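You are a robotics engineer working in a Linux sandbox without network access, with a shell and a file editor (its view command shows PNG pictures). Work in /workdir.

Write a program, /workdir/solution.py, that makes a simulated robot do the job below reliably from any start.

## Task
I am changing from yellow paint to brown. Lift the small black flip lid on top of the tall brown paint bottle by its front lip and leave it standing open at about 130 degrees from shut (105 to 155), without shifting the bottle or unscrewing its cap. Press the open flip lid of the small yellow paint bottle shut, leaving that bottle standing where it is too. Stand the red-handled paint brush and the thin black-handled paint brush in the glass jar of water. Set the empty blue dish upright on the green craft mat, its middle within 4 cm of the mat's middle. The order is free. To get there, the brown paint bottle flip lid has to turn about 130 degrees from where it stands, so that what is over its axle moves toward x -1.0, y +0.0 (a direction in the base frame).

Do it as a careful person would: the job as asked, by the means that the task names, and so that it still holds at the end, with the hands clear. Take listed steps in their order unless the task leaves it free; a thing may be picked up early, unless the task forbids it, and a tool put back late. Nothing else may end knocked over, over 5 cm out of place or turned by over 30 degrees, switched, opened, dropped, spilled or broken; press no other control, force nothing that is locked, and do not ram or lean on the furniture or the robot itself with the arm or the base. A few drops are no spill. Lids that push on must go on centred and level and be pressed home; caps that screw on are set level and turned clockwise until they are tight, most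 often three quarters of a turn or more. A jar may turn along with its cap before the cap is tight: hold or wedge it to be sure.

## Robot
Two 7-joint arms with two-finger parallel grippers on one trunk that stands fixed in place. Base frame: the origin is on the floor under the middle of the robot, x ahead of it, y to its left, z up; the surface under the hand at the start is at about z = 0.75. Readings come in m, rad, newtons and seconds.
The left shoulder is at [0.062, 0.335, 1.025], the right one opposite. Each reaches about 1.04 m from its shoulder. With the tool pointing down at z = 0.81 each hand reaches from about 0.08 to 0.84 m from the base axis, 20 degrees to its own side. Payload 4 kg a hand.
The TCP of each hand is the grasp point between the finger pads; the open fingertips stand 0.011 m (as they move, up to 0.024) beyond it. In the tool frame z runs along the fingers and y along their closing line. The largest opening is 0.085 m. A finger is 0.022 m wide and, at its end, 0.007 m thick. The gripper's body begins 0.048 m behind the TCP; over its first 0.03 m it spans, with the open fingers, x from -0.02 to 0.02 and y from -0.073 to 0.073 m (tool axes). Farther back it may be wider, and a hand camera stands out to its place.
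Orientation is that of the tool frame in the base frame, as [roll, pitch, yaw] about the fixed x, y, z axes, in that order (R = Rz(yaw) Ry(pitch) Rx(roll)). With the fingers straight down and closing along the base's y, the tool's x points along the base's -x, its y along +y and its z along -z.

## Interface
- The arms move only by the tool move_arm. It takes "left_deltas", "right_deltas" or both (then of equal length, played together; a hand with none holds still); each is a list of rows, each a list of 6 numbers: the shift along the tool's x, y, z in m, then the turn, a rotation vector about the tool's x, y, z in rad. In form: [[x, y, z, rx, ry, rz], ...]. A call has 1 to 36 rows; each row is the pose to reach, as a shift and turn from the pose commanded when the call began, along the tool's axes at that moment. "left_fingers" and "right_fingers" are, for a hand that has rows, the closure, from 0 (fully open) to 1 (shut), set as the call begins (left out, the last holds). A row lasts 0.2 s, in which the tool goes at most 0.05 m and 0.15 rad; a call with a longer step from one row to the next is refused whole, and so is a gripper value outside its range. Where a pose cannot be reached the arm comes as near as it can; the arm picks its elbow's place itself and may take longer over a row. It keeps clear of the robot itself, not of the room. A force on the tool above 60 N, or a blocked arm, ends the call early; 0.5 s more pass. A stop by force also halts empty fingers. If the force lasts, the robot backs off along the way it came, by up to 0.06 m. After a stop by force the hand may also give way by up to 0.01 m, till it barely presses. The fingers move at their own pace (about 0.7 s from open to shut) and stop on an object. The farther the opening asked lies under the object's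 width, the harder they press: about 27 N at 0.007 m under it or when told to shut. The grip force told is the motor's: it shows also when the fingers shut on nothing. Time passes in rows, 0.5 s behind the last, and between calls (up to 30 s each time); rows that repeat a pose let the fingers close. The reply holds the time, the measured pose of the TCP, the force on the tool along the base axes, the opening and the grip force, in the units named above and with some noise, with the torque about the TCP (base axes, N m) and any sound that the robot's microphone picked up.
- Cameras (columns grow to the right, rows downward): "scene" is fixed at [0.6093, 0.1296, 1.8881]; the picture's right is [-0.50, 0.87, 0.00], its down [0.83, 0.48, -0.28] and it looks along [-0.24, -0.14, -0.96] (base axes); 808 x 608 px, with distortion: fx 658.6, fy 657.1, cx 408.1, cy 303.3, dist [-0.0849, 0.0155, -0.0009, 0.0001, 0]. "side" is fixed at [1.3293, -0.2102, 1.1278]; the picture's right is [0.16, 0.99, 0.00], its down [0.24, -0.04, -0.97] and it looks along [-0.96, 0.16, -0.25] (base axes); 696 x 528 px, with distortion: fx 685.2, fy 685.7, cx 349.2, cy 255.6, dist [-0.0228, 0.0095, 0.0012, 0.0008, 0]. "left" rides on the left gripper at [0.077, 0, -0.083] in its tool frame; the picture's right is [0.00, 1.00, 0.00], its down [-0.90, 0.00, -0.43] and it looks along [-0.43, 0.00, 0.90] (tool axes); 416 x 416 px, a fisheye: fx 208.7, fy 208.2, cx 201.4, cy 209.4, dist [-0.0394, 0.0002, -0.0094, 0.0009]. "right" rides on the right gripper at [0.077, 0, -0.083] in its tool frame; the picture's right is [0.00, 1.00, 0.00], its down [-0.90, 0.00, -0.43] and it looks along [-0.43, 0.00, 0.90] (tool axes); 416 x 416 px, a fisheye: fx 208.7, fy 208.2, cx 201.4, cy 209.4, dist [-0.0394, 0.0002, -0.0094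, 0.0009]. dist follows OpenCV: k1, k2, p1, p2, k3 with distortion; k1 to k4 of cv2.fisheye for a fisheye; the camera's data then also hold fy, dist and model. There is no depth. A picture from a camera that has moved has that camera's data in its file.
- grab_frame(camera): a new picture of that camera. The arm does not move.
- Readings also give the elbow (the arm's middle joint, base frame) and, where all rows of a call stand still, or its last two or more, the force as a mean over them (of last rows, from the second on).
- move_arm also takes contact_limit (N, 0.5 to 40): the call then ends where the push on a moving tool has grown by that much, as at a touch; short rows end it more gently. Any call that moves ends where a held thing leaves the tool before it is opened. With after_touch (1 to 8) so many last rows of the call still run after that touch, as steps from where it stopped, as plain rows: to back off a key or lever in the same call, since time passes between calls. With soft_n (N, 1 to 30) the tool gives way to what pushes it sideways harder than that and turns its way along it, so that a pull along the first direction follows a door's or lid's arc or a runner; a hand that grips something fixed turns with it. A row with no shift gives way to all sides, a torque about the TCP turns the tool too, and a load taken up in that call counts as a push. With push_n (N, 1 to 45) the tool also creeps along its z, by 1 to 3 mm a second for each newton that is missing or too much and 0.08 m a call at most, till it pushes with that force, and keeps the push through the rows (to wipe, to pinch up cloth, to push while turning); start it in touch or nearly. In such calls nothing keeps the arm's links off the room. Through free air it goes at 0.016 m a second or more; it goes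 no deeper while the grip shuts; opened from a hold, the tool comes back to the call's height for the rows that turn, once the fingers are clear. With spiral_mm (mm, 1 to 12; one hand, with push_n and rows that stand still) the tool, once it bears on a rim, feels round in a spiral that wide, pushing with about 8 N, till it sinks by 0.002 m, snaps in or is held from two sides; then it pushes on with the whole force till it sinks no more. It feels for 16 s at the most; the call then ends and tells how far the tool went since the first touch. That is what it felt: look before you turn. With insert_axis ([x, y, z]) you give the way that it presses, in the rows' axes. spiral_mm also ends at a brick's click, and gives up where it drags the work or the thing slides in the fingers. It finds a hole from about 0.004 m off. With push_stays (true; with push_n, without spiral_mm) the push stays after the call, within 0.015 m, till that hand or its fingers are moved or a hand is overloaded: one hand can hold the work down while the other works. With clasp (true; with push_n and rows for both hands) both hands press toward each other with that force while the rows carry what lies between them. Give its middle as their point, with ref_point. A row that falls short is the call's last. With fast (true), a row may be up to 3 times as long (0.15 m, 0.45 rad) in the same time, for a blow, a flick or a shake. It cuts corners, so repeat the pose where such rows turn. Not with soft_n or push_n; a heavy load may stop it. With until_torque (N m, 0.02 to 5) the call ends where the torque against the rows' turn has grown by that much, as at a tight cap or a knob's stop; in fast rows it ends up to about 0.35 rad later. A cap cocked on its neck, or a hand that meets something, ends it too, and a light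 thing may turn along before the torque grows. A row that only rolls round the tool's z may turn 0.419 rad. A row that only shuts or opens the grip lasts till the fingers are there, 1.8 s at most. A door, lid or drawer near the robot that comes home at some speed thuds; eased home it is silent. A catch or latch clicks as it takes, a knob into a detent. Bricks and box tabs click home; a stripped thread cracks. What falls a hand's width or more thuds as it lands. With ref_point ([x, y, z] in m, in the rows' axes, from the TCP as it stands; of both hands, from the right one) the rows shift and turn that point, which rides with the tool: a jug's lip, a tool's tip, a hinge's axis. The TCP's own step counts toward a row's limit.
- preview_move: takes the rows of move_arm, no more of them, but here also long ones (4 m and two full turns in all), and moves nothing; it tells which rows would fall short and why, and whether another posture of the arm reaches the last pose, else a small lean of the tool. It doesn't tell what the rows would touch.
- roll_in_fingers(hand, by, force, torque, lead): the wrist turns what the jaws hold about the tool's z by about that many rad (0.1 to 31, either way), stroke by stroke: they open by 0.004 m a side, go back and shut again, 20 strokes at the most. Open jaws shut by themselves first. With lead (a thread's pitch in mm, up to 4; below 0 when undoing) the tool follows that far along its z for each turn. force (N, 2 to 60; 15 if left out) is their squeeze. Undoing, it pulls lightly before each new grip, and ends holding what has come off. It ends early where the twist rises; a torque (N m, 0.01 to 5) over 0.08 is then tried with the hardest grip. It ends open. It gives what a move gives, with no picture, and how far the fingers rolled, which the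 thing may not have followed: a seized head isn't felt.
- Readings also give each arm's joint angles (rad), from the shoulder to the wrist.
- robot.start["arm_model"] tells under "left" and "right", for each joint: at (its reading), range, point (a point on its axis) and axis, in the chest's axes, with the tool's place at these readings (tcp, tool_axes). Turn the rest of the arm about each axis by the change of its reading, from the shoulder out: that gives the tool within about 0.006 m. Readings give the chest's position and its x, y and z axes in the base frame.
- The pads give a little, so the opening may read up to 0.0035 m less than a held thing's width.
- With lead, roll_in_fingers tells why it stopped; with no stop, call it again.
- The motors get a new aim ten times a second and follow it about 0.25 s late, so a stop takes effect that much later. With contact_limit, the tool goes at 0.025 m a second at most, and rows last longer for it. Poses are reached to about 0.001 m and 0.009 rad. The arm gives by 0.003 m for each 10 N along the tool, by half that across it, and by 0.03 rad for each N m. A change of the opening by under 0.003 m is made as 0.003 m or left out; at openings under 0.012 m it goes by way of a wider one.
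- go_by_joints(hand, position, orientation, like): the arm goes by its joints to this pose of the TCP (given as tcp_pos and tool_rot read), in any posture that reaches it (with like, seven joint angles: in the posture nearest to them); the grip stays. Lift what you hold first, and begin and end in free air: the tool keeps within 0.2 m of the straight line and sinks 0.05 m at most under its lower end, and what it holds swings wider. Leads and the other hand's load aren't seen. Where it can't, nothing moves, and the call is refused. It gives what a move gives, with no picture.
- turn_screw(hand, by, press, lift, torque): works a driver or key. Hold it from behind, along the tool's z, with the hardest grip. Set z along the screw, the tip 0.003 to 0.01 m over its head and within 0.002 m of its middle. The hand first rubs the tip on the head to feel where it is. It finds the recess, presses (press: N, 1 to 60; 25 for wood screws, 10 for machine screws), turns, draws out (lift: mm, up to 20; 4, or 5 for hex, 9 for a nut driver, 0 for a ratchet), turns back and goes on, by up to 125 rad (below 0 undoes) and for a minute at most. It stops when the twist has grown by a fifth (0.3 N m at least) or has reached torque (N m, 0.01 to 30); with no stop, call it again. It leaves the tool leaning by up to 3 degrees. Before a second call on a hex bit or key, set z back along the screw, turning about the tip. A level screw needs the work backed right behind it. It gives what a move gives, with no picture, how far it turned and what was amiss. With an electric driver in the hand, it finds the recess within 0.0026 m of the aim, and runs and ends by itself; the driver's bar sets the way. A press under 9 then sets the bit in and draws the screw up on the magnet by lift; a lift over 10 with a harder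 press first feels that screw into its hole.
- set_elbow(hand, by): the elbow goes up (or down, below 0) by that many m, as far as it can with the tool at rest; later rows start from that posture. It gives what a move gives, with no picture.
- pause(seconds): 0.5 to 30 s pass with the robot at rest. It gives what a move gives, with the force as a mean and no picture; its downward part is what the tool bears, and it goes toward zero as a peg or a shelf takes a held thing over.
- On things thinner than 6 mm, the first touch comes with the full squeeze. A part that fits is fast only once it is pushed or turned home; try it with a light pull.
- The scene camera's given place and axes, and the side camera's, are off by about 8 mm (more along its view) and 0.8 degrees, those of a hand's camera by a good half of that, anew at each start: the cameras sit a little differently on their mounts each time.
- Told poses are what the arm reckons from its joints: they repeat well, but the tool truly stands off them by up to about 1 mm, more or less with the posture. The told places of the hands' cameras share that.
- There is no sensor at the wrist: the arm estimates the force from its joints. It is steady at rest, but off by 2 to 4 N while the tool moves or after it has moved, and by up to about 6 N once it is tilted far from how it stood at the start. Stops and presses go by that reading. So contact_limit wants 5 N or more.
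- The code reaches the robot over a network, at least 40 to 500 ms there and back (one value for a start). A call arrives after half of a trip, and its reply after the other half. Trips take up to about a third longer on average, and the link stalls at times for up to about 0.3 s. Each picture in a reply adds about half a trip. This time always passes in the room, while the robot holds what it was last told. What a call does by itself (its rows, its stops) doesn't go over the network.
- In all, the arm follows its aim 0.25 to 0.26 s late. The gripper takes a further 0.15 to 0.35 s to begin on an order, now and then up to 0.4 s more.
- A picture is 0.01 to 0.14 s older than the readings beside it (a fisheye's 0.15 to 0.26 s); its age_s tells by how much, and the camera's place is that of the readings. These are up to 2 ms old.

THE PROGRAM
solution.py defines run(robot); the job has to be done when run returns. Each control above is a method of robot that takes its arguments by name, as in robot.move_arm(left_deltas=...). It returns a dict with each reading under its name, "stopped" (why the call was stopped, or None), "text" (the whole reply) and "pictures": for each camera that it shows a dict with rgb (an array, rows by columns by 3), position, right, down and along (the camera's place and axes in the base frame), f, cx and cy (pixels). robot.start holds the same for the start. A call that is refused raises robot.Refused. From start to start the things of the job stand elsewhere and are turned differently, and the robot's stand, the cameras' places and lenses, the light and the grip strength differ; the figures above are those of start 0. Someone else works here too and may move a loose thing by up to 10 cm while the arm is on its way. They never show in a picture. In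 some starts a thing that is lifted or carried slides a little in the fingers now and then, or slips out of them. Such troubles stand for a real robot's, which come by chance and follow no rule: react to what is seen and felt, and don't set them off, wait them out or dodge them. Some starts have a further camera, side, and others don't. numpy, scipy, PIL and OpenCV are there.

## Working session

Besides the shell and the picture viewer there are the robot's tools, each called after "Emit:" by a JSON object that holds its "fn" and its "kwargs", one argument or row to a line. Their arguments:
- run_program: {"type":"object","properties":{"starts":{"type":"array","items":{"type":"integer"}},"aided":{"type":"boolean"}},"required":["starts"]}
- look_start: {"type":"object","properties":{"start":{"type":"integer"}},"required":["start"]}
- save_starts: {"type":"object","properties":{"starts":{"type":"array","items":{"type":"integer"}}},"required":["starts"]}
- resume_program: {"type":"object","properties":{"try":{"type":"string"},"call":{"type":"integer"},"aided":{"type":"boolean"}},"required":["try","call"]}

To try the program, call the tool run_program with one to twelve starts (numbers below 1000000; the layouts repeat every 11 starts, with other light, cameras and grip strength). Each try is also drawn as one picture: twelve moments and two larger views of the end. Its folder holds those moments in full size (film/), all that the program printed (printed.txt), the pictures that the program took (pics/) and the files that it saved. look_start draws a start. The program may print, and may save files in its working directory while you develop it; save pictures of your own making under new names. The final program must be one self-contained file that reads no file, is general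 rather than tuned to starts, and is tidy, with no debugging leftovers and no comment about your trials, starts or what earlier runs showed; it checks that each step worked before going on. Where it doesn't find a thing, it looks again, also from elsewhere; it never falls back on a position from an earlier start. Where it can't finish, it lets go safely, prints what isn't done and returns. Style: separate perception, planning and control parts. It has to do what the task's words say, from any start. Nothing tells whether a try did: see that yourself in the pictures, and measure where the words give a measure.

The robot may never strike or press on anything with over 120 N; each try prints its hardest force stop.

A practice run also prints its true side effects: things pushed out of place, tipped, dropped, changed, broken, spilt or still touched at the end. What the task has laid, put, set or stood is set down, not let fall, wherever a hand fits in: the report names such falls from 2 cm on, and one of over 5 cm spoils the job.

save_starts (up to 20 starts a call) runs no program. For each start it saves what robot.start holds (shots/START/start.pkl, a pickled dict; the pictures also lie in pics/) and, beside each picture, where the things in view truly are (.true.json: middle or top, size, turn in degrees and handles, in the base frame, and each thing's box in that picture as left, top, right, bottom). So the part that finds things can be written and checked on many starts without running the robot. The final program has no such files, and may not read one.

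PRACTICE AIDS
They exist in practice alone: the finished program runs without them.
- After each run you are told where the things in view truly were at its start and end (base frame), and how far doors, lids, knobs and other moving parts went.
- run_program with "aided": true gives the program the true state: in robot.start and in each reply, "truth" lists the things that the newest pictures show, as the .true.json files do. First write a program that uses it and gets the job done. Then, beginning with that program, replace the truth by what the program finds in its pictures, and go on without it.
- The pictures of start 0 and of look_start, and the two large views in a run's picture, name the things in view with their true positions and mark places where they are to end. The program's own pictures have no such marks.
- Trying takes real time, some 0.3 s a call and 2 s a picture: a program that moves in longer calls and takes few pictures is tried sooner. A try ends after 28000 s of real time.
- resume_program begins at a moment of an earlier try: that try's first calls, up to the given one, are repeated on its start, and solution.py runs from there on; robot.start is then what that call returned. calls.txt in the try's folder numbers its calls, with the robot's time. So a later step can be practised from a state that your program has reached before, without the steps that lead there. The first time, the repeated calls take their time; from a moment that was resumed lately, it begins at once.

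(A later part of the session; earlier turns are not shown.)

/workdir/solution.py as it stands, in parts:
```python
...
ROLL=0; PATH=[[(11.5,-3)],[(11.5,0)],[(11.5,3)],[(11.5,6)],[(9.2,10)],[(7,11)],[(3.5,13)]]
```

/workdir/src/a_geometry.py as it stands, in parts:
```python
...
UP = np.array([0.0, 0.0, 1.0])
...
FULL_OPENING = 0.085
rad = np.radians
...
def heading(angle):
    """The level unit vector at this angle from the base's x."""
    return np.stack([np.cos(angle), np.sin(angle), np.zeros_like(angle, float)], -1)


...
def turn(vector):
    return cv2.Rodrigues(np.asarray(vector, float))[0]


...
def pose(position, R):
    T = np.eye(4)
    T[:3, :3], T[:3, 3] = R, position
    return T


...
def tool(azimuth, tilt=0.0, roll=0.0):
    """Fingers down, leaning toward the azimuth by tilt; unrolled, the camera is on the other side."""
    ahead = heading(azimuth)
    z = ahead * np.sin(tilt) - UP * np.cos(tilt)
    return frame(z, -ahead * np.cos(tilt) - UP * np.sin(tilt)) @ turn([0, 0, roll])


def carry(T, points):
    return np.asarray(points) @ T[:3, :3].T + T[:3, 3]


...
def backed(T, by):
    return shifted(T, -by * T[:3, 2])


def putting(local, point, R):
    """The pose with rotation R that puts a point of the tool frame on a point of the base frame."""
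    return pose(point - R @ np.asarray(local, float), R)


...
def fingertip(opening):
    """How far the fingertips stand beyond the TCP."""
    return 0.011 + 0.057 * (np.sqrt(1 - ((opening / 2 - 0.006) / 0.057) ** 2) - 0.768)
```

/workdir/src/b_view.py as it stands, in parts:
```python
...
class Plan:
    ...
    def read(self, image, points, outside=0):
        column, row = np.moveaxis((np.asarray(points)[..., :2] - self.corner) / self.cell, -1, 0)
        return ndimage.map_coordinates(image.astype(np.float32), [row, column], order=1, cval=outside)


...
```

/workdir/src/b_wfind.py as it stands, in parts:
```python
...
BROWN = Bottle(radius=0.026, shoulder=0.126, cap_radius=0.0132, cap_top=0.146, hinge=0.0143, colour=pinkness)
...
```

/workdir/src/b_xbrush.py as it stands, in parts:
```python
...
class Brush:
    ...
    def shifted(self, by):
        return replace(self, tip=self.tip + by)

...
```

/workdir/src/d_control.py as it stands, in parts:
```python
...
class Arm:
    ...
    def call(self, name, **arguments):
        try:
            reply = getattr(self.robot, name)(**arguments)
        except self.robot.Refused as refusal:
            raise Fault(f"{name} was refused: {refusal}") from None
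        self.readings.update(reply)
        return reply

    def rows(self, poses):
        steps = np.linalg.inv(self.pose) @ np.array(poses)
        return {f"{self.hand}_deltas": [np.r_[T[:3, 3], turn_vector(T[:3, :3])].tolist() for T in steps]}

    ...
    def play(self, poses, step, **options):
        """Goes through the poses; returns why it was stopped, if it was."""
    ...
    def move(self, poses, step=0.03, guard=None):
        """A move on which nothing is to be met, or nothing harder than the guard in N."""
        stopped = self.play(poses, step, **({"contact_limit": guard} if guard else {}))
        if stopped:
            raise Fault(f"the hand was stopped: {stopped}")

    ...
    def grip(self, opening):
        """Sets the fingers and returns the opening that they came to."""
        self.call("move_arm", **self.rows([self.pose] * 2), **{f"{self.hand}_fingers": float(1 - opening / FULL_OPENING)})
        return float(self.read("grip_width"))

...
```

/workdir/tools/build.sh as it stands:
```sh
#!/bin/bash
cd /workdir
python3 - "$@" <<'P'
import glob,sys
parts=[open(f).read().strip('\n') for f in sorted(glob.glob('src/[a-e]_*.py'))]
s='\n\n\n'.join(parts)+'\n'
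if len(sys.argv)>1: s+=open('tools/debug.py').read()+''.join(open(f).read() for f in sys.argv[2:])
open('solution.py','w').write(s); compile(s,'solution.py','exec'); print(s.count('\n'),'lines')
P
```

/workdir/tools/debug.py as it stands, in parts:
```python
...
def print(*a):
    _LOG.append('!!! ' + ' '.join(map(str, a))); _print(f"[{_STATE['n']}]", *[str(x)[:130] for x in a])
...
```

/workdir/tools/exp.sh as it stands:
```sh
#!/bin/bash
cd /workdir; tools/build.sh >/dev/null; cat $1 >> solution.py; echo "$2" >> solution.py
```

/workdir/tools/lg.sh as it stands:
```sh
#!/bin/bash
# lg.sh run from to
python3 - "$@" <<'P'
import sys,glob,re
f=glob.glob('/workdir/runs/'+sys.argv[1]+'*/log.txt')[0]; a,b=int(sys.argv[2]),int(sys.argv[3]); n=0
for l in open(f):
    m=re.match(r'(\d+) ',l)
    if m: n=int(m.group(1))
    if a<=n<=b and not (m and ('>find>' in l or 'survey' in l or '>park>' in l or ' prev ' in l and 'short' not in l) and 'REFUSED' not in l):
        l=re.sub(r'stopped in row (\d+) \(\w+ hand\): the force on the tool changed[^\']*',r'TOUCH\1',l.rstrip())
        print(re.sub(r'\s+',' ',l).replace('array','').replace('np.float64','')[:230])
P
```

```bash
cd /workdir; cat src/b_view.py src/b_wfind.py
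```

```text
# ======================================================================================
# Perception
# ======================================================================================

CAMERA = pose([0.077, 0.0, -0.083], frame([-0.4304, 0.0, 0.9026], [0.0, 1.0, 0.0]))
WORKSPACE = (0.55, 0.0), (0.42, 0.68)
TABLE_COLOUR = np.array([140.0, 112.0, 92.0])
LUMA = np.array([0.3, 0.55, 0.15], np.float32)


class Lens:
    """How a hand's camera truly sits on its mount."""

    def __init__(self):
        self.mount = np.eye(4)


class View:
    """A picture from a hand's fisheye camera."""

    def __init__(self, picture, lens, tcp):
        self.raw = np.ascontiguousarray(picture["rgb"], np.uint8)
        self.tool = pose(tcp, frame(picture["along"], picture["right"]) @ CAMERA[:3, :3].T)
        self.focal = np.array([picture["f"], picture.get("fy", picture["f"])])
        self.middle = np.array([picture["cx"], picture["cy"]]) + 0.5
        self.bend = np.array(picture["dist"][:4], float)
        self.lens = lens
        self.nudge = np.eye(4)
        self.gain = np.ones(3, np.float32)

    @property
    def pose(self):
        return self.tool @ CAMERA @ self.lens.mount @ self.nudge

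    @property
    def eye(self):
        return self.pose[:3, 3]

    def local(self, points):
        return (np.asarray(points) - self.eye) @ self.pose[:3, :3]

    def project(self, points):
        local = self.local(points)
        off = np.hypot(local[..., 0], local[..., 1])
        angle = np.arctan2(off, local[..., 2])
        square, k = angle * angle, self.bend
        bent = angle * (1 + square * (k[0] + square * (k[1] + square * (k[2] + square * k[3]))))
        return local[..., :2] * (bent / np.maximum(off, 1e-9))[..., None] * self.focal + self.middle

    def shows(self, pixels):
        """Whether pixels lie in the image circle and above the gripper."""
        across, down = np.moveaxis(pixels - self.middle, -1, 0) / self.focal[0]
        inside = (pixels.min(-1) > 2) & (pixels[..., 0] < self.raw.shape[1] - 3)
        return inside & (np.hypot(across, down) < 0.98) & (down < 0.11)

    def colours(self, pixels):
        count = pixels.size // 2
        block = np.resize(pixels.astype(np.float32), (count // 256 + 1, 256, 2))
        colours = cv2.remap(self.raw, block, None, cv2.INTER_LINEAR).reshape(-1, 3)[:count]
        return colours.reshape(*pixels.shape[:-1], 3) * self.gain

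    def sample(self, points):
        """Colours where the points appear, and whether each of them does."""
        pixels = self.project(points)
        return self.colours(pixels), self.shows(pixels)


class Plan:
    """A level grid; rows run along y and columns along x."""

    def __init__(self, centre, reach, cell):
        self.cell = cell
        half = np.ceil(np.broadcast_to(reach, 2) / cell)
        self.corner = np.asarray(centre)[:2] - half * cell
        self.shape = tuple((2 * half[::-1] + 1).astype(int))

    def point(self, row, column, z):
        row, column, z = np.broadcast_arrays(row, column, z)
        return np.stack([self.corner[0] + column * self.cell, self.corner[1] + row * self.cell, z], -1)

    def points(self, z):
        return self.point(*np.indices(self.shape), z)

    def read(self, image, points, outside=0):
        column, row = np.moveaxis((np.asarray(points)[..., :2] - self.corner) / self.cell, -1, 0)
        return ndimage.map_coordinates(image.astype(np.float32), [row, column], order=1, cval=outside)


def blur(image, sigma):
    return cv2.GaussianBlur(np.asarray(image, np.float32), (0, 0), sigma)


def ramp(value, zero, one):
    return np.clip((value - zero) / (one - zero), 0, 1)


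def shrink(mask, cells):
    return cv2.distanceTransform(mask.astype(np.uint8), cv2.DIST_L2, 3) > cells


def fused(views, points, within=0.33):
    """The median colour that the nearer views give each point, and how many of them show it."""
    stack = np.full((len(views), *points.shape), np.inf, np.float32)
    for view, layer in zip(views, stack):
        near = apart(points, view.eye) < within
        if near.any():
            colours, seen = view.sample(points[near])
            layer[near] = np.where(seen[:, None], colours, np.inf)
    stack.sort(0)
    count = np.isfinite(stack[..., :1]).sum(0, keepdims=True)
    middle = sum(np.take_along_axis(stack, np.maximum(i, 0), 0)[0] for i in ((count - 1) // 2, count // 2)) / 2
    return np.where(count[0] > 0, middle, TABLE_COLOUR).astype(np.float32), count[0, ..., 0]


def matched_rays(views, table):
    """Spots that two views share, as columns: view, other view, the ray in the one's axes, in the other's."""
    plan = Plan(*WORKSPACE, 0.0015)
    floor, patterns, masks = plan.points(table), [], []
    for view in views:
        colours, seen = view.sample(floor)
        grey = np.log(colours @ LUMA + 10)
        patterns.append((128 + 127 * np.tanh(4 * (blur(grey, 0.8) - blur(grey, 5)))).astype(np.uint8))
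        masks.append(shrink(seen & (apart(floor, view.eye) < 0.33), 9))
    matches = []
    for a, b in itertools.combinations(range(len(views)), 2):
        shared = (masks[a] & masks[b]).astype(np.uint8)
        here = cv2.goodFeaturesToTrack(patterns[a], 150, 0.02, 8, mask=shared, blockSize=7)
        if here is None:
            continue
        there = cv2.calcOpticalFlowPyrLK(patterns[a], patterns[b], here, None, winSize=(15, 15), maxLevel=2)[0]
        for p, q in zip(here[:, 0].tolist(), there[:, 0].tolist()):
            if not (0 < q[0] < plan.shape[1] - 1 and 0 < q[1] < plan.shape[0] - 1):
                continue
            ends = ((a, p), (b, q))
            patches = [cv2.getRectSubPix(patterns[i], (15, 15), spot) for i, spot in ends]
            if cv2.matchTemplate(*patches, cv2.TM_CCOEFF_NORMED)[0, 0] > 0.85:
                matches.append((a, b, *[unit(views[i].local(plan.point(spot[1], spot[0], table))) for i, spot in ends]))
    return [np.array(column) for column in zip(*matches)]


def fingertip_rays(views):
    """The rays, in the camera's axes, to the inner edges of the open fingertips, which stay dark in all views."""
    x, y = np.meshgrid(np.arange(-0.004, 0.003, 0.0005), np.arange(0.026, 0.058, 0.0001), indexing="ij")
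    first, rays = views[0], []
    light = np.sort([view.raw @ LUMA for view in views], 0)[len(views) // 2:].mean(0)
    for side in (1, -1):
        points = carry(first.tool, np.stack([x, side * y, np.full_like(x, fingertip(FULL_OPENING))], -1))
        profile = cv2.remap(light, first.project(points).astype(np.float32), None, cv2.INTER_CUBIC).mean(0)
        edge = np.argmin(ndimage.gaussian_filter1d(profile, 8, order=1))
        rays.append(first.local(carry(first.tool, [0, side * y[0, edge], fingertip(FULL_OPENING)])))
    return np.array(rays)


def calibrate(views, table):
    """Sets the lenses so that the views agree with each other; returns the table's height."""
    lenses = list(dict.fromkeys(view.lens for view in views))
    spread = np.r_[np.tile([0.006] * 3 + [0.01] * 3, len(lenses)), np.tile([0.0005] * 3 + [0.001] * 3, len(views))]

    def crossings(values, a, b, rays_a, rays_b):
        changes = [pose(v[:3], turn(v[3:])) for v in (values * spread).reshape(-1, 6)]
        for lens, change in zip(lenses, changes):
            lens.mount = change
        for view, change in zip(views, changes[len(lenses):]):
            view.nudge = change
        poses = np.array([view.pose for view in views])
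        one, other = (np.einsum("nij,nj->ni", poses[i, :3, :3], rays) for i, rays in ((a, rays_a), (b, rays_b)))
        base, normal = poses[b, :3, 3] - poses[a, :3, 3], np.cross(one, other)
        sine = norm(normal) + 1e-6
        depth = (np.cross(base, other) * normal).sum(1) / sine ** 2
        return (base * normal).sum(1) / sine, poses[a, 2, 3] + one[:, 2] * depth, sine

    def finger_miss(view, rays):
        camera = CAMERA @ view.lens.mount
        rays = rays @ camera[:3, :3].T
        ends = camera[:3, 3] + rays * (fingertip(FULL_OPENING) - camera[2, 3]) / rays[:, 2:]
        return ends[:, 1].mean()

    def misfit(values, matches, fingers, scale):
        miss = crossings(values, *matches)[0] / scale
        off_centre = np.array([finger_miss(*finger) for finger in fingers]) / 0.001
        return np.r_[0.5 * np.sign(miss) * np.sqrt(np.log1p(miss ** 2)), 6 * np.arctan(off_centre), values]

    values = np.zeros(len(spread))
    for scale in (0.001, 0.0003):
        matches = matched_rays(views, table)
        if not matches:
            return table
        fingers = [(own[0], fingertip_rays(own)) for own in ([v for v in views if v.lens is lens] for lens in lenses)]
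        values = least_squares(misfit, values, args=(matches, fingers, scale), max_nfev=12).x
        miss, heights, sine = crossings(values, *matches)
        heights = heights[(sine > 0.25) & (np.abs(miss) < 2 * scale) & (np.abs(heights - table) < 0.03)]
        if len(heights) > 50:
            table = float(np.percentile(heights, 6))
    return table


def foreign(colours, tint=0.09, shade=0.5):
    """How far colours are from the table's, in light or shade; below 1 passes for table."""
    ratio = np.log((colours + 8) / (TABLE_COLOUR + 8)).astype(np.float32)
    light = ratio.mean(-1)
    return np.maximum(norm(ratio - light[..., None]) / tint, np.maximum(light / 0.25, -light / shade))


def commonest(values):
    """The densest spot among rows of log colours."""
    peak = np.median(values, 0)
    for width in (0.3, 0.2, 0.12, 0.12):
        peak = np.average(values, 0, np.exp(-(norm(values - peak) / width) ** 2) + 1e-12)
    return peak


class Mosaic:
    """The table from above, fused from the survey's views, with the table at its usual colour."""

    def __init__(self, views, table):
        self.table = table
        self.plan = Plan(WORKSPACE[0], np.add(WORKSPACE[1], 0.1), 0.002)
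        self.floor = self.plan.points(table + 0.002)
        middle = Plan(WORKSPACE[0], (0.25, 0.35), 0.005).points(table)
        for lens in dict.fromkeys(view.lens for view in views):
            own = [view for view in views if view.lens is lens]
            colours, count = fused(own, middle, 0.4)
            gain = TABLE_COLOUR / np.exp(commonest(np.log(colours[count > 1] + 1)))
            for view in own:
                view.gain = (view.gain * gain).astype(np.float32)
        for _ in range(2):
            self.colours, self.count = fused(views, self.floor, 0.4)
            for view in views:
                self.match(view)

    def match(self, view):
        """Sets a view's gain so that it agrees with the mosaic."""
        floor = self.floor[::2, ::2]
        colours, seen = view.sample(floor)
        seen &= (self.count[::2, ::2] > 2) & (apart(floor, view.eye) < 2 * (view.eye[2] - self.table))
        if seen.sum() > 200:
            ratio = np.log((self.colours[::2, ::2][seen] + 1) / (colours[seen] + 1))
            view.gain = (view.gain * np.exp(commonest(ratio))).astype(np.float32)


def standing_heights(views, mosaic):
    """The height of whatever stands on the table, on the tall side, by carving with the views' outlines."""
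    flat, size = np.log(mosaic.colours + 20), mosaic.plan.shape
    unlike, layers = np.zeros((len(views), *size), np.float32), np.zeros((len(views), *size, 2), np.float32)
    near = np.zeros(unlike.shape, bool)
    for i, view in enumerate(views):
        colours, shown = view.sample(mosaic.floor)
        distance = apart(mosaic.floor, view.eye)
        unlike[i] = np.minimum(norm(blur(np.log(colours + 20) - flat, 0.8)) / 0.3, 1)
        near[i], seen = shown & (distance < 0.4), shown & (distance < 0.55)
        layers[i] = np.dstack([ramp(foreign(colours), 0.6, 1.0) * seen, seen])
    raised = ramp(blur(unlike.sum(0, where=near) / np.maximum(near.sum(0), 1), 2), 0.42, 0.54) * (foreign(mosaic.colours) > 1)
    for layer, difference in zip(layers, unlike):
        layer[..., 0] *= np.maximum(ramp(difference, 0.5, 0.9), raised)
    plan, levels, shares = Plan(*WORKSPACE, 0.004), np.arange(0.006, 0.18, 0.006), []
    for level in levels:
        points, total = plan.points(mosaic.table + level), 0
        for view, layer in zip(views, layers):
            height = view.eye[2] - mosaic.table
            behind = view.eye[:2] + (points[..., :2] - view.eye[:2]) * (height - 0.002) / (height - level)
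            cells = ((behind - mosaic.plan.corner) / mosaic.plan.cell).astype(np.float32)
            total = total + cv2.remap(layer, cells, None, cv2.INTER_LINEAR)
        shares.append(total[..., 0] / np.maximum(total[..., 1], 3))
    support = np.cumsum(np.array(shares) - 0.75, 0)
    heights = np.where(support.max(0) > 0.3, levels[support.argmax(0)], 0)
    return plan, ndimage.median_filter(heights, 3)



def log_ratio(colours, a, b):
    return np.log((colours[..., a] + 8) / (colours[..., b] + 8))


def blackness(colours):
    return ramp(colours @ LUMA, 105, 65) * ramp(np.abs(log_ratio(colours, 0, 2)), 0.75, 0.25)


def yellowness(colours):
    return ramp(log_ratio(colours, 0, 2), 0.55, 0.8) * ramp(colours @ LUMA, 80, 120)


def pinkness(colours):
    return ramp(log_ratio(colours, 0, 1) - log_ratio(colours, 1, 2), 0.04, 0.12) * ramp(colours @ LUMA, 90, 125)


def blueness(colours):
    return ramp(log_ratio(colours, 2, 0), -0.15, 0.25) * ramp(log_ratio(colours, 2, 1), -0.08, 0.05)


def deep_blueness(colours):
    return blueness(colours) * ramp(log_ratio(colours, 2, 1), 0.11, 0.18)


def greenness(colours):
    return ramp(log_ratio(colours, 1, 0), 0.25, 0.45) * ramp(log_ratio(colours, 1, 2), -0.02, 0.05) * ramp(
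        log_ratio(colours, 1, 2), 0.35, 0.25)


def lightness(colours):
    return np.log(colours @ LUMA + 10)


def darkness(colours):
    return -lightness(colours)


def redness(colours):
    return log_ratio(colours, 0, 1)


def lack_of_red(colours):
    return -np.log(colours[..., 0] + 10)


def agreed(views, points, likeness):
    """The mean likeness that the nearer views give each point."""
    total = count = 0
    for view in views:
        colours, seen = view.sample(points)
        seen &= apart(points, view.eye) < 1.3 * (view.eye[2] - points[..., 2])
        total, count = total + likeness(colours) * seen, count + seen
    return total / np.maximum(count, min(3, len(views)))


def ring_mean(image, plan, inner, outer):
    """For each cell, the image's mean between two distances from it."""
    reach = int(outer / plan.cell) + 2
    distance = np.hypot(*np.mgrid[-reach:reach + 1, -reach:reach + 1])
    kernel = np.clip(np.minimum(distance - inner / plan.cell, outer / plan.cell - distance) + 0.5, 0, 1)
    return cv2.filter2D(image.astype(np.float32), -1, kernel / kernel.sum(), borderType=cv2.BORDER_CONSTANT)


def peak(score, plan, z):
    row, column = np.unravel_index(score.argmax(), score.shape)
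    return plan.point(row, column, z), float(score[row, column])


def climb(score, steps):
    """The changes, about as large as these steps, that make the score highest."""
    simplex = np.vstack([np.zeros(len(steps)), np.eye(len(steps))])
    options = dict(initial_simplex=simplex, xatol=0.03, fatol=np.inf, maxfev=100 * len(steps))
    return minimize(lambda x: -score(x * steps), simplex[0], method="Nelder-Mead", options=options).x * steps


class Outlines:
    """Scores the outline of convex solids against a colour in several views."""

    SIZE = 256

    def __init__(self, views, centre, reach, likeness):
        self.crops = []
        for view in views:
            middle = view.project(centre)
            if view.shows(middle):
                scale = 2 * reach / norm(centre - view.eye) * view.focal[0] / self.SIZE
                corner = middle - scale * self.SIZE / 2
                pixels = corner + scale * np.indices((self.SIZE,) * 2)[::-1].transpose(1, 2, 0)
                vote = ((2 * likeness(view.colours(pixels)) - 1) * view.shows(pixels)).astype(np.float32)
                self.crops.append((view, corner, scale, vote))

    def measure(self, solids):
        """For each view, the votes inside the outline and its area."""
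        out = []
        for view, corner, scale, vote in self.crops:
            mask = np.zeros(vote.shape, np.uint8)
            for solid in solids:
                hull = cv2.convexHull(np.round((view.project(solid) - corner) / scale * 16).astype(np.int32))
                cv2.fillConvexPoly(mask, hull, 1, cv2.LINE_8, 4)
            area = cv2.countNonZero(mask)
            out.append((cv2.mean(vote, mask)[0] * area, max(area, 1)))
        return np.reshape(out, (-1, 2))

    def score(self, solids):
        return self.measure(solids)[:, 0].sum()

    def shares(self, solids):
        votes, areas = self.measure(solids).T
        return (votes / areas + 1) / 2


@dataclass(frozen=True)
class Dish:
    foot: np.ndarray
    radius, FOOT_RADIUS, HEIGHT = 0.036, 0.024, 0.029

    def shifted(self, by):
        return Dish(self.foot + by)

    def solids(self):
        return [np.vstack([circle(self.foot, self.FOOT_RADIUS), circle(self.foot + UP * self.HEIGHT, self.radius)])]


def find_dish(views, table, centre, reach):
    plan = Plan(centre, reach, 0.002)
    points = plan.points(table + 0.8 * Dish.HEIGHT)
    inside = ring_mean(agreed(views, points, deep_blueness), plan, -1, 0.03)
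    spot, score = peak(inside - ring_mean(agreed(views, points, blueness), plan, 0.042, 0.05), plan, table)
    if score < 0.4:
        return None
    outlines = Outlines(views, spot + UP * 0.02, 0.06, blueness)
    change = climb(lambda d: outlines.score(Dish(spot + [*d, 0]).solids()), np.full(2, 0.003))
    return Dish(spot + [*change, 0])


@dataclass(frozen=True)
class Jar:
    foot: np.ndarray
    radius, RIM, HEIGHT, FLOOR = 0.035, 0.030, 0.095, 0.007

    @property
    def mouth(self):
        return self.foot + UP * self.HEIGHT

    def solids(self):
        return [np.vstack([circle(self.foot, self.radius), circle(self.mouth, self.radius)])]


def find_jar(views, table, centre, reach):
    """The glass shows by its rim: a thin dark ring that the views agree on at the jar's height."""
    plan, total, count = Plan(centre, reach, 0.0015), 0, 0
    points = plan.points(table + Jar.HEIGHT - 0.001)
    cells = np.indices(plan.shape, np.float32)[::-1].transpose(1, 2, 0)
    for view in views:
        colours, seen = view.sample(points)
        shade, arcs = blur(darkness(colours), 0.6), 0
        for way in circle(np.zeros(3), 1 / plan.cell, 28)[:, :2].astype(np.float32):
            inner, rim, outer = (cv2.remap(shade, cells + way * (Jar.RIM + off), None, cv2.INTER_LINEAR)
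                                 for off in (-0.004, 0, 0.004))
            arcs = arcs + np.tanh((rim - np.maximum(inner, outer)) / 0.1) / 28
        weight = shrink(seen, Jar.RIM / plan.cell) * ramp(apart(points, view.eye) / (view.eye[2] - points[..., 2]), 1.2, 0.5)
        total, count = total + np.maximum(arcs, 0) * weight, count + weight
    score = total / np.maximum(count, 0.6 * min(len(views), 3))
    spot, best = peak(score, plan, table)
    return Jar(spot) if best > 0.3 else None


@dataclass(frozen=True)
class Mat:
    foot: np.ndarray
    SIZE, HEIGHT = (0.216, 0.166), 0.002

    def solids(self):
        return []


def find_mat(views, table, centre, reach):
    """Fits the mat's rectangle to the green, so that a covered part doesn't move its middle."""
    plan = Plan(centre, reach, 0.003)
    green = greenness(fused(views, plan.points(table + 0.002), 0.4)[0]).astype(np.float32)
    offsets, best = Plan((0, 0), 0.15, plan.cell).points(0.0), (None, 0.0)
    for angle in rad(np.arange(0, 180, 3)):
        inside = (np.abs(offsets @ turn([0, 0, angle]))[..., :2] < np.divide(Mat.SIZE, 2)).all(-1)
        score = cv2.filter2D(green, -1, inside / inside.sum(), borderType=cv2.BORDER_CONSTANT)
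        best = max(best, peak(score, plan, table), key=lambda found: found[1])
    return Mat(best[0]) if best[1] > 0.4 else None


@dataclass(frozen=True)
class Bottle:
    """A paint bottle; front is the bearing of its shut lid's lip, and swing how far the lid stands open."""
    radius: float
    shoulder: float
    cap_radius: float
    cap_top: float
    hinge: float
    colour: object
    foot: np.ndarray = None
    front: float = 0.0
    swing: float = 0.0
    LID, LIP = 0.005, 0.0022

    @property
    def pivot(self):
        return self.foot + UP * self.cap_top - heading(self.front) * self.hinge

    def on_lid(self, points, swing):
        """Points given from the pivot of the shut lid (ahead, left, up), once it has swung open so far."""
        return carry(pose(self.pivot, turn([0, 0, self.front]) @ turn([0, -swing, 0])), points)

    def top(self):
        cap = [circle(self.foot + UP * (self.cap_top - drop), self.cap_radius) for drop in (0, 0.014)]
        lid = [circle([self.hinge, 0, rise], self.cap_radius) for rise in (0, self.LID)]
        lip = itertools.product((self.hinge, self.hinge + self.cap_radius + self.LIP), (-0.005, 0.005), (0.002, 0.004))
        strap = itertools.product((self.hinge - self.cap_radius - 0.0007, self.hinge), (-0.004, 0.004), (0, 0.003))
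        return [np.vstack(cap)] + [self.on_lid(part, self.swing) for part in (np.vstack(lid), list(lip), list(strap))]

    def solids(self):
        return [np.vstack([circle(self.foot + UP * z, self.radius) for z in (0, self.shoulder)])] + self.top()


BROWN = Bottle(radius=0.026, shoulder=0.126, cap_radius=0.0132, cap_top=0.146, hinge=0.0143, colour=pinkness)
YELLOW = Bottle(radius=0.017, shoulder=0.072, cap_radius=0.012, cap_top=0.092, hinge=0.0123, colour=yellowness)


def find_bottle(kind, views, table, centre, reach):
    """A black cap at the bottle's height, over a shoulder of its colour."""
    plan = Plan(centre, reach, 0.002)
    black = agreed(views, plan.points(table + kind.cap_top), blackness)
    cap = ring_mean(black, plan, -1, 0.8 * kind.cap_radius) - ring_mean(black, plan, 0.022, 0.03)
    body = agreed(views, plan.points(table + kind.shoulder), kind.colour)
    body = ring_mean(body, plan, kind.cap_radius, kind.radius)
    spot, score = peak(cap * ramp(body, 0, 0.3), plan, table)
    return replace(kind, foot=spot) if score > 0.3 else None


def fit_lid(bottle, views, fronts):
    """The bottle with its place, its lid's bearing (near one of fronts) and its swing fitted to close views."""
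    outlines = Outlines(views, bottle.foot + UP * bottle.cap_top, 0.045, blackness)
    plain = outlines.shares(bottle.top()[:1]) > 0.6
    outlines.crops = list(itertools.compress(outlines.crops, plain))
    if len(outlines.crops) < 2:
        return None

    def changed(start, d):
        return replace(start, foot=start.foot + d[:3], front=start.front + d[3], swing=abs(start.swing + d[4]))

    def refined(start):
        steps = np.array([0.001, 0.001, 0.001, 0.15, 0.15])
        return changed(start, climb(lambda d: outlines.score(changed(start, d).top()), steps))

    def best(options):
        return max(options, key=lambda option: outlines.score(option.top()))

    swings = rad(np.arange(0, 180, 15))
    for _ in range(2):
        bottle = refined(best(replace(bottle, front=front, swing=swing) for front in fronts for swing in swings))
    if len(fronts) > 1:
        about = replace(bottle, front=bottle.front + np.pi, foot=bottle.foot + heading(bottle.front) * 0.0005)
        bottle = best([bottle, refined(about)])
    return bottle
```

```bash
cd /workdir; cat src/b_xbrush.py; ls runs; tools/lg.sh 012_start47 120 175
```

```text
@dataclass(frozen=True)
class Brush:
    """A paint brush, or an array of guesses at one; axis runs from the bristles' tip to the handle's end."""
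    length: float
    head: float
    thick: float
    thin: float
    colour: object
    tip: np.ndarray = None
    axis: np.ndarray = None
    LYING = 0.004

    @property
    def foot(self):
        return self.at(self.length / 2)

    def at(self, along):
        return self.tip + np.asarray(along)[..., None] * self.axis

    def girth(self, along):
        """The radius at this distance from the tip."""
        return np.interp(along, [self.head + 0.02, self.length], [self.thick / 2, self.thin / 2])

    def moved(self, T):
        return replace(self, tip=carry(T, self.tip), axis=T[:3, :3] @ self.axis)

    def shifted(self, by):
        return replace(self, tip=self.tip + by)

    def solids(self):
        across = frame(self.axis, [0.3, 0.5, 0.8]).T
        return [np.vstack([self.at(end) + circle(np.zeros(3), self.girth(end), 4) @ across for end in (0, self.length)])]


RED = Brush(length=0.19, head=0.05, thick=0.010, thin=0.005, colour=redness)
BLACK = Brush(length=0.18, head=0.05, thick=0.0075, thin=0.0035, colour=lack_of_red)


def ridge(middle, one_side, other_side):
    return np.tanh((middle - np.maximum(one_side, other_side)) / 0.2)


def brush_marks(brush, view, along):
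    """How much each place along the brush stands out from both its sides as it should, and whether it shows."""
    spine = brush.at(along)
    aside = unit(np.cross(brush.axis, spine - view.eye))
    wide = brush.girth(along) + np.where(along < 0.02, 0.007, 0.003)
    colours, seen = view.sample(spine + np.multiply.outer([0, -0.35, 0.35, -1, 1], aside * wide[:, None]))
    value = np.where(along < brush.head, lightness(colours), brush.colour(colours))
    return ridge(value[:3].mean(0), value[3], value[4]), seen.all(0)


def brush_score(brush, views, start=0.002, step=0.002):
    along = np.arange(start, brush.length, step)
    return np.mean([np.mean(np.multiply(*brush_marks(brush, view, along)), -1) for view in views], 0)


def spot_brush(kind, views, plan, z):
    """(score, brush) for the best thin level bar of the handle's colour that runs on into a light head."""
    colours, count = fused(views, plan.points(z))
    shown = shrink(count >= min(len(views), 2), 6)
    layers = blur(np.dstack([kind.colour(colours), lightness(colours), ramp(colours @ LUMA, 200, 160), shown]), 0.7)
    side = int(np.hypot(*plan.shape))
    handle, head = int((kind.length - kind.head) / plan.cell), int(kind.head / plan.cell)
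    flank, found = round((kind.thick / 2 + 0.003) / plan.cell), []
    for angle in rad(np.arange(0, 180, 2)):
        R = turn([0, 0, angle])[:2, :2]
        warp = np.column_stack([R, np.array(plan.shape[::-1]) / 2 - R @ [side / 2, side / 2]])
        turned = cv2.warpAffine(layers, warp, (side, side), flags=cv2.INTER_LINEAR | cv2.WARP_INVERSE_MAP)
        sides = np.roll(turned, flank, 0), np.roll(turned, -flank, 0)
        marks = ridge(turned, *sides) * np.minimum(*sides)[..., 3:]
        marks[..., 0] *= 0.5 + 0.5 * np.maximum(*sides)[..., 2]
        bars = [cv2.blur(marks[..., i], (size, 1)) for i, size in enumerate((handle, head))]
        for way in (1, -1):
            score = np.roll(bars[0], -way * ((handle + head) // 2), 1) * (0.25 + np.maximum(bars[1], 0))
            row, column = np.unravel_index(score.argmax(), score.shape)
            x, y = warp @ [column - way * head / 2, row, 1]
            found.append((score[row, column], replace(kind, tip=plan.point(y, x, z), axis=way * heading(angle))))
    return max(found, key=lambda option: option[0])


def find_brush(kind, views, table, centre, reach):
    """A brush that lies on the table or on something low."""
    plan = Plan(centre, np.add(reach, kind.length / 4), 0.0015)
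    for rise in (Brush.LYING, 0.015, 0.03):
        score, brush = spot_brush(kind, views, plan, table + rise)
        near = [view for view in views if apart(view.eye, brush.foot) < 0.2]
        if score < 0.15 or not near:
            continue
        brush = fit_brush(brush, near)
        if brush_score(brush, near) < 0.58:
            continue
        if brush.at([0, kind.length])[:, 2].max() > table + 0.011:
            return brush
        return replace(brush, tip=at_height(brush.tip, table + Brush.LYING), axis=heading(bearing(brush.axis)))
    return None


def fit_brush(brush, views):
    """A lying brush fitted closely to the views; one view leaves its height as it is."""
    aside = unit(np.cross(UP, brush.axis))

    def changed(d):
        rises = d[3:] if len(d) > 3 else (0, 0)
        tip = brush.tip + aside * d[0] + brush.axis * d[2] + UP * rises[0]
        end = brush.at(brush.length + d[2]) + aside * d[1] + UP * rises[1]
        return replace(brush, tip=tip, axis=unit(end - tip))

    steps = np.array([0.0015, 0.0015, 0.003] + [0.003, 0.003] * (len(views) > 1))
    return changed(climb(lambda d: brush_score(changed(d), views), steps))


def find_standing(kind, views, jar):
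    """A brush that stands on the jar's floor and leans on its rim."""
    floor, start = jar.foot + UP * Jar.FLOOR, kind.head + 0.02
    lean, skew, out = (grid.reshape(-1, 1) for grid in np.meshgrid(
        rad(np.arange(0, 360, 3)), rad(np.arange(-60, 61, 10)), (0.008, 0.017, 0.025)))
    tips = floor - heading(lean + skew) * out[..., None]
    crossings = jar.mouth + heading(lean) * (Jar.RIM - 0.006)
    best = brush_score(replace(kind, tip=tips, axis=unit(crossings - tips)), views, start, 0.004).argmax()

    def changed(d):
        off = tips[best, 0] + [*d[:2], 0] - floor
        tip = floor + unit(off) * min(norm(off), Jar.RIM)
        return replace(kind, tip=tip, axis=unit(crossings[best, 0] + [*d[2:], 0] - tip))

    brush = changed(climb(lambda d: brush_score(changed(d), views, start), np.array([0.003, 0.003, 0.001, 0.001])))
    return brush if brush_score(brush, views, start) > 0.55 else None


def finger_room(brush, views, along):
    """For each place along a lying brush, the bare width left and right of it over a finger's breadth."""
    run, off = np.arange(-0.02, brush.length + 0.02, 0.001), np.arange(0.0015, 0.025, 0.0005)
    aside, rooms = unit(np.cross(UP, brush.axis)), []
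    bleeding = np.interp(off, [0.003, 0.009], [1.0, 0.25])
    for side in (1, -1):
        points = brush.at(run)[:, None] + side * aside * (brush.girth(run)[:, None] + off)[..., None]
        taken = blur(foreign(fused(views, points)[0], tint=bleeding, shade=1.3), 1) > 1
        taken[:, :3] &= taken[:, 3:4]
        taken[:, -1] = True
        room = ndimage.median_filter(off[taken.argmax(1)], 3)
        rooms.append(np.interp(along, run, ndimage.minimum_filter1d(room, 25)))
    return np.array(rooms)


BRUSHES = {"red brush": RED, "black brush": BLACK}
FINDERS = {
    "yellow bottle": partial(find_bottle, YELLOW), "brown bottle": partial(find_bottle, BROWN),
    "dish": find_dish, "mat": find_mat, "jar": find_jar,
    **{name: partial(find_brush, kind) for name, kind in BRUSHES.items()},
}


class Scene:
    """What is known of the table: the job's things by name, and everything else as clutter."""

    def __init__(self, views, table):
        self.table = calibrate(views, table)
        self.mosaic = Mosaic(views, self.table)
        self.things = {name: finder(views, self.table, *WORKSPACE) for name, finder in FINDERS.items()}
        plan, heights = standing_heights(views, self.mosaic)
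        floor = plan.points(self.table)
        for thing in self.things.values():
            if hasattr(thing, "radius"):
                heights[apart(floor, thing.foot) < thing.radius + 0.008] = 0
        self.clutter = np.vstack([floor[heights > level] + UP * level for level in np.arange(0.004, 0.18, 0.006)])
        bare = (blur(foreign(self.mosaic.colours), 1) < 0.9) & (self.mosaic.count > 2)
        self.elbow_room = cv2.distanceTransform(bare.astype(np.uint8), cv2.DIST_L2, 5) * self.mosaic.plan.cell

    def surfaces(self, without):
        """Points on everything that stands on the table but the one thing."""
        solids = [solid for name, thing in self.things.items() if thing and name != without for solid in thing.solids()]
        return np.vstack([self.clutter] + [np.linspace(*np.split(solid, 2), 40).reshape(-1, 3) for solid in solids])

    def bare_round(self, points):
        """How far the bare table reaches round these points."""
        return self.mosaic.plan.read(self.elbow_room, points)


002_start0
003_start0
004_start0
005_start0
006_start0
007_start0
008_start0
008_start11
009_start22
009_start25
009_start30
010_start33
010_start36
010_start38
010_start41
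011_start30
011_start38
011_start44
011_start47
012_start30
012_start44
012_start47
013_start47
121 t242 r move open_brown>steadied>begin>grip [ 0.2499 -0.6199 1.0809] F[ 0.5 -0.7 -2. ] w0.0703
122 t250 r go_b open_brown>steadied>begin>travel [0.6085 0.0234 1.0281] F[ 1.4 1. -0.5] w0.0703
124 t252 r move open_brown>steadied>begin>travel>move [0.6089 0.0224 0.88 ] F[ 2.2 0.4 -2.5] w0.0703
125 t257 l go_b open_brown>steadied>begin>travel [0.6735 0.1583 1.0674] F[-1.7 -0.3 -1.3] w0.0851
127 t259 l move open_brown>steadied>begin>travel>move [0.6733 0.1581 0.9356] F[-1.4 -1. -0.1] w0.0851
132 t265 r move open_brown>steadied>move [0.6351 0.097 0.8615] F[ 2.6 -0.6 0.2] w0.0703
 TRUE brown~lid [0.638, 0.101, 0.9] -0.0; brown~cap [0.638, 0.101, 0.889] 0; brown~tle [0.638, 0.101, 0.822] 0
133 t266 r move open_brown>steadied>take>grip [0.6361 0.0968 0.8616] F[2.5 0.3 0.8] w0.0515
134 t270 l move open_brown>move [0.6669 0.0984 0.9358] F[-2.6 -0.7 -1.3] w0.0851
 TRUE brown~lid [0.637, 0.101, 0.9] -0.0; brown~cap [0.636, 0.101, 0.889] 0; brown~tle [0.636, 0.101, 0.822] 0
135 t272 l move open_brown>feel [0.6602 0.0989 0.936 ] F[ 0.3 -1.1 -0.7] w0.0851
 TRUE brown~lid [0.629, 0.105, 0.909] -0.0; brown~cap [0.629, 0.105, 0.898] 4; brown~tle [0.632, 0.108, 0.831] 3
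136 t277 l move open_brown>move [0.6522 0.1025 0.9468] F[ 12.2 -1.7 -14.4] w0.0857
 TRUE brown~lid [0.629, 0.115, 0.913] 80.9; brown~cap [0.641, 0.113, 0.89] 16; brown~tle [0.635, 0.096, 0.825] 16
137 t278 l move open_brown>steadied>withdraw>move [0.6419 0.1484 0.9601] F[-1.8 -0.7 -0.4] w0.0851
!!! While withdrawing: the arm fell short
 TRUE brown~lid [0.629, 0.114, 0.914] 80.9; brown~cap [0.641, 0.112, 0.89] 16; brown~tle [0.635, 0.095, 0.825] 16
138 t280 l move open_brown>steadied>withdraw>rise>move [0.6418 0.1473 1.0682] F[-2.7 -0.1 -1.3] w0.0851
!!! Trying to open the brown bottle's lid: the arm fell short
 TRUE brown~lid [0.615, 0.073, 0.911] 80.9; brown~cap [0.629, 0.077, 0.889] 0; brown~tle [0.629, 0.077, 0.822] 0
139 t281 r move withdraw>withdraw>put_back>release>grip [0.6361 0.0961 0.863 ] F[0.6 0.3 0.8] w0.0711
 TRUE brown~tle [0.629, 0.077, 0.821] 0
140 t282 r move withdraw>withdraw>move [0.6192 0.0513 0.8722] F[ 2. 0.2 -2.8] w0.0708
141 t284 r move withdraw>withdraw>rise>move [0.6188 0.0508 1.0284] F[-0.1 0. -1.1] w0.0711
 # find brown bottle {'foot': ([0.627 , 0.0754, 0.7505]), 'front': 0.0, 'swing': 0.0} (0s)
 # lid_swing brown bottle 79 front 17 [0.6285 0.0772 0.751 ] (2s)
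 # plan left cost 0.000 z0 [ 0.28 -0.96 -0. ] end [0.611 0.173 0.989] z [ 0.28 -0.96 -0. ] (0s)
 # plan right cost 0.000 z0 [ 0.06 0.98 -0.21] end [0.628 0.072 0.863] z [ 0.06 0.98 -0.21] (0s)
158 t319 r go_b open_brown>steadied>begin>travel [ 0.6234 -0.0054 1.0282] F[ 2.4 0.2 -3.8] w0.0708
160 t320 r move open_brown>steadied>begin>travel>move [ 0.6241 -0.0058 0.8807] F[ 2.2 -1.6 -4.3] w0.0711
161 t326 l go_b open_brown>steadied>begin>travel [0.6466 0.1416 1.0669] F[-1.3 -0.6 0.4] w0.0851
163 t327 l move open_brown>steadied>begin>travel>move [0.6473 0.1418 0.9362] F[-1.5 0.9 -1.5] w0.0851
168 t334 r move open_brown>steadied>move [0.6281 0.0725 0.863 ] F[ 3.2 -0.7 -2.1] w0.0708
 TRUE brown~lid [0.614, 0.073, 0.911] 80.9; brown~tle [0.629, 0.077, 0.822] 0
169 t335 r move open_brown>steadied>take>grip [0.6283 0.0722 0.8632] F[ 3. -0.3 -1.7] w0.0515
 TRUE brown~cap [0.628, 0.077, 0.889] 0
170 t339 l move open_brown>move [0.6587 0.0829 0.9362] F[ 1.8 -0.7 -1.4] w0.0851
 TRUE brown~lid [0.613, 0.073, 0.911] 80.9; brown~cap [0.627, 0.077, 0.889] 0; brown~tle [0.628, 0.077, 0.822] 0
171 t341 l move open_brown>feel [0.6507 0.0818 0.9367] F[ 3.3 0.2 -2. ] w0.0851
 TRUE brown~lid [0.605, 0.075, 0.918] 80.9; brown~cap [0.62, 0.08, 0.896] 3; brown~tle [0.623, 0.082, 0.829] 3
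172 t347 l move open_brown>move [0.6435 0.0828 0.9449] F[ 12.3 1.1 -13.2] w0.0857
 TRUE brown~lid [0.615, 0.085, 0.913] 80.8; brown~cap [0.628, 0.087, 0.89] 15; brown~tle [0.628, 0.07, 0.825] 15
173 t348 l move open_brown>steadied>withdraw>move [0.6192 0.1226 0.9609] F[-0.3 -0.8 -2.3] w0.0851
!!! While withdrawing: the arm fell short
 TRUE brown~lid [0.616, 0.085, 0.913] 80.8; brown~cap [0.629, 0.086, 0.89] 15; brown~tle [0.628, 0.069, 0.825] 15
174 t349 l move open_brown>steadied>withdraw>rise>move [0.6197 0.1237 1.0674] F[-1.8 -0.6 -0.7] w0.0851
!!! Trying to open the brown bottle's lid: the arm fell short
 TRUE brown~lid [0.615, 0.044, 0.911] 81.0; brown~cap [0.628, 0.051, 0.889] 0; brown~tle [0.628, 0.051, 0.822] 0
175 t351 r move withdraw>withdraw>put_back>release>grip [0.6283 0.0717 0.8646] F[ 0.8 -2.4 0. ] w0.0711
 TRUE brown~lid [0.615, 0.043, 0.911] 81.0; brown~cap [0.627, 0.05, 0.889] 0; brown~tle [0.627, 0.05, 0.821] 0
```

```bash
cd /workdir; cat > tools/exp_lift.py <<'E'


def run(robot):
    rd=dict(robot.start); st=dict(rd)
    class A(Arm):
        def __init__(s,robot,hand,readings): s.robot,s.hand,s.readings,s.trail=robot,hand,readings,[]
    L,H=A(robot,'left',rd),A(robot,'right',rd); h0=H.pose[:3,3]
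    b=replace(BROWN,foot=np.array([0.637,0.1014,0.7504])); ahead=heading(0.)
    R=tool(-np.pi/2,np.pi/2,np.pi/2)
    R=turn(np.cross(ahead,UP)*rad(ROLL))@R
    lower=np.sign(R[2,1])*-1
    edge=np.array([-0.011*np.sign(R[0,0]),lower*FULL_OPENING/2,fingertip(FULL_OPENING)-0.014])
    print('x axis',R[:,0].round(2),'edge',edge)
    P=lambda x,z,back=0: backed(putting(edge,b.foot+ahead*x+UP*(b.cap_top+z),R),back)
    def show(c=None):
        T={t['name']:t for t in rd.get('truth') or []}; e=(carry(L.pose,edge)-b.foot-UP*b.cap_top)*1000
        k=T.get('brown paint bottle cap',{}); print(c,'edge %.1f %.1f'%(e[0],e[2]),'F',L.read('force').round(0),'H',((H.pose[:3,3]-h0)*1000).round(1),'cap',k.get('centre'),k.get('tilt'),'lid',T.get('brown paint bottle flip lid',{}).get('now'),'click'*('click' in rd['text']), 'STOP'*bool(rd['stopped']))
    L.move([P(0.025,-0.003,0.06),P(0.025,-0.003),P(0.019,-0.003)],0.01); L.call('grab_frame',camera='left'); show()
    for pts in PATH:
        try: L.play([P(x/1000,z/1000) for x,z in pts],0.002,contact_limit=20)
        except Fault as f: print(f)
        show(pts[-1])
E
tools/exp.sh tools/exp_lift.py "ROLL=0; PATH=[[(13,-3)],[(11.5,-3)],[(11.5,0)],[(11.5,2)],[(11.5,4)],[(11.5,6)],[(11.5,8)],[(11.5,10)],[(11.5,12)],[(9,12)],[(6,12)]]"
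```

```text
(no output)
```

Emit:
{"fn": "resume_program", "kwargs": {
  "try": "012_start47",
  "call": 133,
  "aided": true
}}

```text
start 47: the program ran to its end; ended at 281 s after 13 calls; force stops 0; side effects: brown paint is still touched; brown paint/cap is still touched; picture: runs/014_start47/film.png
truly, at the start (base frame, m): brown paint bottle flip lid middle [0.637, 0.101, 0.9], turned to -0.0 degrees (shut 0.0, open 165.0); flat paint brush middle [0.664, -0.275, 0.754], turned -180.0 degrees; brush water jar middle [0.546, -0.336, 0.797], turned -179.0 degrees; round paint brush middle [0.779, -0.275, 0.754], turned -179.0 degrees; blue mixing dish middle [0.605, -0.245, 0.764], turned 90.0 degrees; green craft mat middle [0.503, 0.301, 0.751], turned 145.0 degrees; yellow paint bottle flip lid middle [0.503, -0.203, 0.855], turned to 100.0 degrees (shut 0.0, open 165.0); loaded glue stick middle [0.337, 0.011, 0.881], slid to 0.0 (shut 0.0, open 0.055); white paint bottle flip lid middle [0.491, -0.245, 0.846], turned to -0.0 degrees (shut 0.0, open 165.0); brown paint bottle cap middle [0.637, 0.101, 0.889], turned 90.0 degrees; white paint bottle cap middle [0.49, -0.245, 0.835], turned 75.0 degrees; yellow paint bottle cap middle [0.52, -0.2, 0.835], turned 100.0 degrees; hot glue gun middle [0.354, -0.006, 0.827], turned 90.0 degrees; glue gun plug middle [0.412, -0.352, 0.789], turned 90.0 degrees; glue gun trigger middle [0.351, -0.003, 0.806], turned to -0.0 degrees (shut 0.0, open 20.0); white paint bottle middle [0.49, -0.245, 0.794], turned 75.0 degrees
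truly, at the end (base frame, m): brown paint bottle flip lid middle [0.631, 0.101, 0.908], turned to 37.1 degrees (shut 0.0, open 165.0); flat paint brush middle [0.664, -0.275, 0.754], turned -180.0 degrees; brush water jar middle [0.546, -0.336, 0.797], turned -179.0 degrees; round paint brush middle [0.779, -0.275, 0.754], turned -179.0 degrees; blue mixing dish middle [0.605, -0.245, 0.764], turned 90.0 degrees; green craft mat middle [0.503, 0.301, 0.751], turned 145.0 degrees; yellow paint bottle flip lid middle [0.519, -0.2, 0.846], turned to -0.0 degrees (shut 0.0, open 165.0); brown paint bottle cap middle [0.636, 0.101, 0.889], turned 90.0 degrees; brown paint bottle middle [0.636, 0.101, 0.822], turned 90.0 degrees; decoupage glue bottle flip lid middle [0.696, 0.11, 0.842], turned to -0.0 degrees (shut 0.0, open 165.0); decoupage glue bottle cap middle [0.695, 0.11, 0.832], turned 98.0 degrees; decoupage glue bottle middle [0.695, 0.11, 0.793], turned 98.0 degrees; grey paper strip middle [0.592, 0.015, 0.75], its own corners [[0.61, 0.006, 0.75], [0.614, 0.011, 0.75], [0.575, 0.024, 0.75], [0.571, 0.019, 0.75]], 100% lying open; pink mixing cup middle [0.609, -0.008, 0.758], turned 90.0 degrees; white paper offcut middle [0.534, 0.083, 0.75], its own corners [[0.545, 0.073, 0.75], [0.543, 0.099, 0.75], [0.53, 0.102, 0.75], [0.517, 0.06, 0.75]], 100% lying open; white paper strip middle [0.532, 0.152, 0.75], its own corners [[0.548, 0.138, 0.75], [0.552, 0.142, 0.75], [0.512, 0.161, 0.75], [0.512, 0.161, 0.75]], 100% lying open
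truly, parts that move: brown paint bottle flip lid turns from 0 (shut) to 165 (open) degrees: -0 at the start, -0 to 37.1 on the way, 37.1 at the end; yellow paint bottle flip lid turns from 0 (shut) to 165 (open) degrees: 100 at the start, -0 to 100 on the way, -0 at the end; loaded glue stick slides from 0 (shut) to 55 (open) mm: 0 at the start, 0 to 0 on the way, 0 at the end; white paint bottle flip lid turns from 0 (shut) to 165 (open) degrees: -0 at the start, -0 to -0 on the way, -0 at the end; glue gun trigger turns from 0 (shut) to 20 (open) degrees: -0 at the start, -0 to -0 on the way, -0 at the end; decoupage glue bottle flip lid turns from 0 (shut) to 165 (open) degrees: -0 at the start, -0 to -0 on the way, -0 at the end
x axis [ 1.  0. -0.] edge [-0.011     -0.0425    -0.0029953]
None edge 19.2 -2.9 F [-1. -2. -1.] H [0. 0. 0.] cap [0.638, 0.101, 0.889] 0 lid -0.0  
(13, -3) edge 13.4 -2.6 F [-1. -2. -2.] H [-0.5  0.1  0. ] cap [0.637, 0.101, 0.889] 0 lid -0.0  
(11.5, -3) edge 12.4 -2.7 F [ 1. -1. -1.] H [-1.6  0.3  0. ] cap [0.636, 0.101, 0.889] 0 lid -0.0  
(11.5, 0) edge 11.5 -2.5 F [ 1. -2. -4.] H [-2.2  0.8  0.1] cap [0.635, 0.102, 0.889] 0 lid -0.0  
(11.5, 2) edge 11.4 0.0 F [ 2. -0. -6.] H [-2.1  0.6  2.2] cap [0.635, 0.102, 0.891] 0 lid -0.0  
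(11.5, 4) edge 11.8 2.5 F [ 3. -0. -8.] H [-1.6  0.6  4.3] cap [0.636, 0.101, 0.894] 1 lid -0.0  
(11.5, 6) edge 11.9 4.2 F [  4.   1. -11.] H [-1.5  1.1  5.9] cap [0.636, 0.102, 0.895] 1 lid -0.0  
(11.5, 8) edge 12.3 6.1 F [  4.   2. -13.] H [-1.2  0.7  7.8] cap [0.636, 0.102, 0.897] 1 lid -0.0  
the arm fell short
(11.5, 10) edge 8.4 18.6 F [-1. -1. -0.] H [-0.1 -0.6 -0.4] cap [0.638, 0.1, 0.889] 0 lid 37.1  
(11.5, 12) edge 12.0 11.9 F [-0. -1. -0.] H [-0.6 -0.2 -0.4] cap [0.637, 0.101, 0.889] 0 lid 37.1  
(9, 12) edge 9.3 13.3 F [ 2.  0. -1.] H [-1.   0.2 -0.2] cap [0.637, 0.101, 0.889] 0 lid 37.1  
(6, 12) edge 8.0 12.9 F [ 4. -1.  1.] H [-2.   0.5 -0.4] cap [0.636, 0.101, 0.889] 0 lid 37.1
```

```bash
cd /workdir; python3 - <<'E'
s=open('tools/exp_lift.py').read()
i=s.index("    L.move([P(0.025")
s=s[:i]+'''    def nudge(A,by,n=2): A.call('move_arm',**A.rows([shifted(A.pose,np.array(by)*k/n) for k in range(1,n+1)]))
    L.move([P(0.025,-0.003,0.06),P(0.025,-0.003),P(0.019,-0.003)],0.01); L.call('grab_frame',camera='left'); show()
    print(H.read('force')); nudge(H,-UP*PRESS,4); show('press'); print(H.read('force'))
    L.play([P(BEAR,-0.003)],0.001,contact_limit=8); show('touch')
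    f0=L.read('force'); z0=L.pose[2,3]
    for k in range(12):
        nudge(L,UP*0.003); show(k)
        if L.pose[2,3]-z0>0.010 and f0[2]-L.read('force')[2]<5: break
    for pts in PATH:
        try: L.play([P(x/1000,z/1000) for x,z in pts],0.002,contact_limit=20)
        except Fault as f: print(f)
        show(pts[-1])
    nudge(H,UP*PRESS,4); show('unpress'); H.grip(0.07); show('open')
'''
open('tools/exp_lift.py','w').write(s)
E
tools/exp.sh tools/exp_lift.py "ROLL=0; PRESS=0.012; BEAR=0.0115; sw=rad(np.arange(30,127,6)); ARC=list(zip((22*np.cos(sw)-14.3).round(1),(22*np.sin(sw)+6.5*ramp(sw,rad(60),rad(90))).round(1))); PATH=[[(14,10.5)],[(7,11)],ARC[:4],ARC[4:9],ARC[9:13],ARC[13:],[(0,39)]]"
```

```text
(no output)
```

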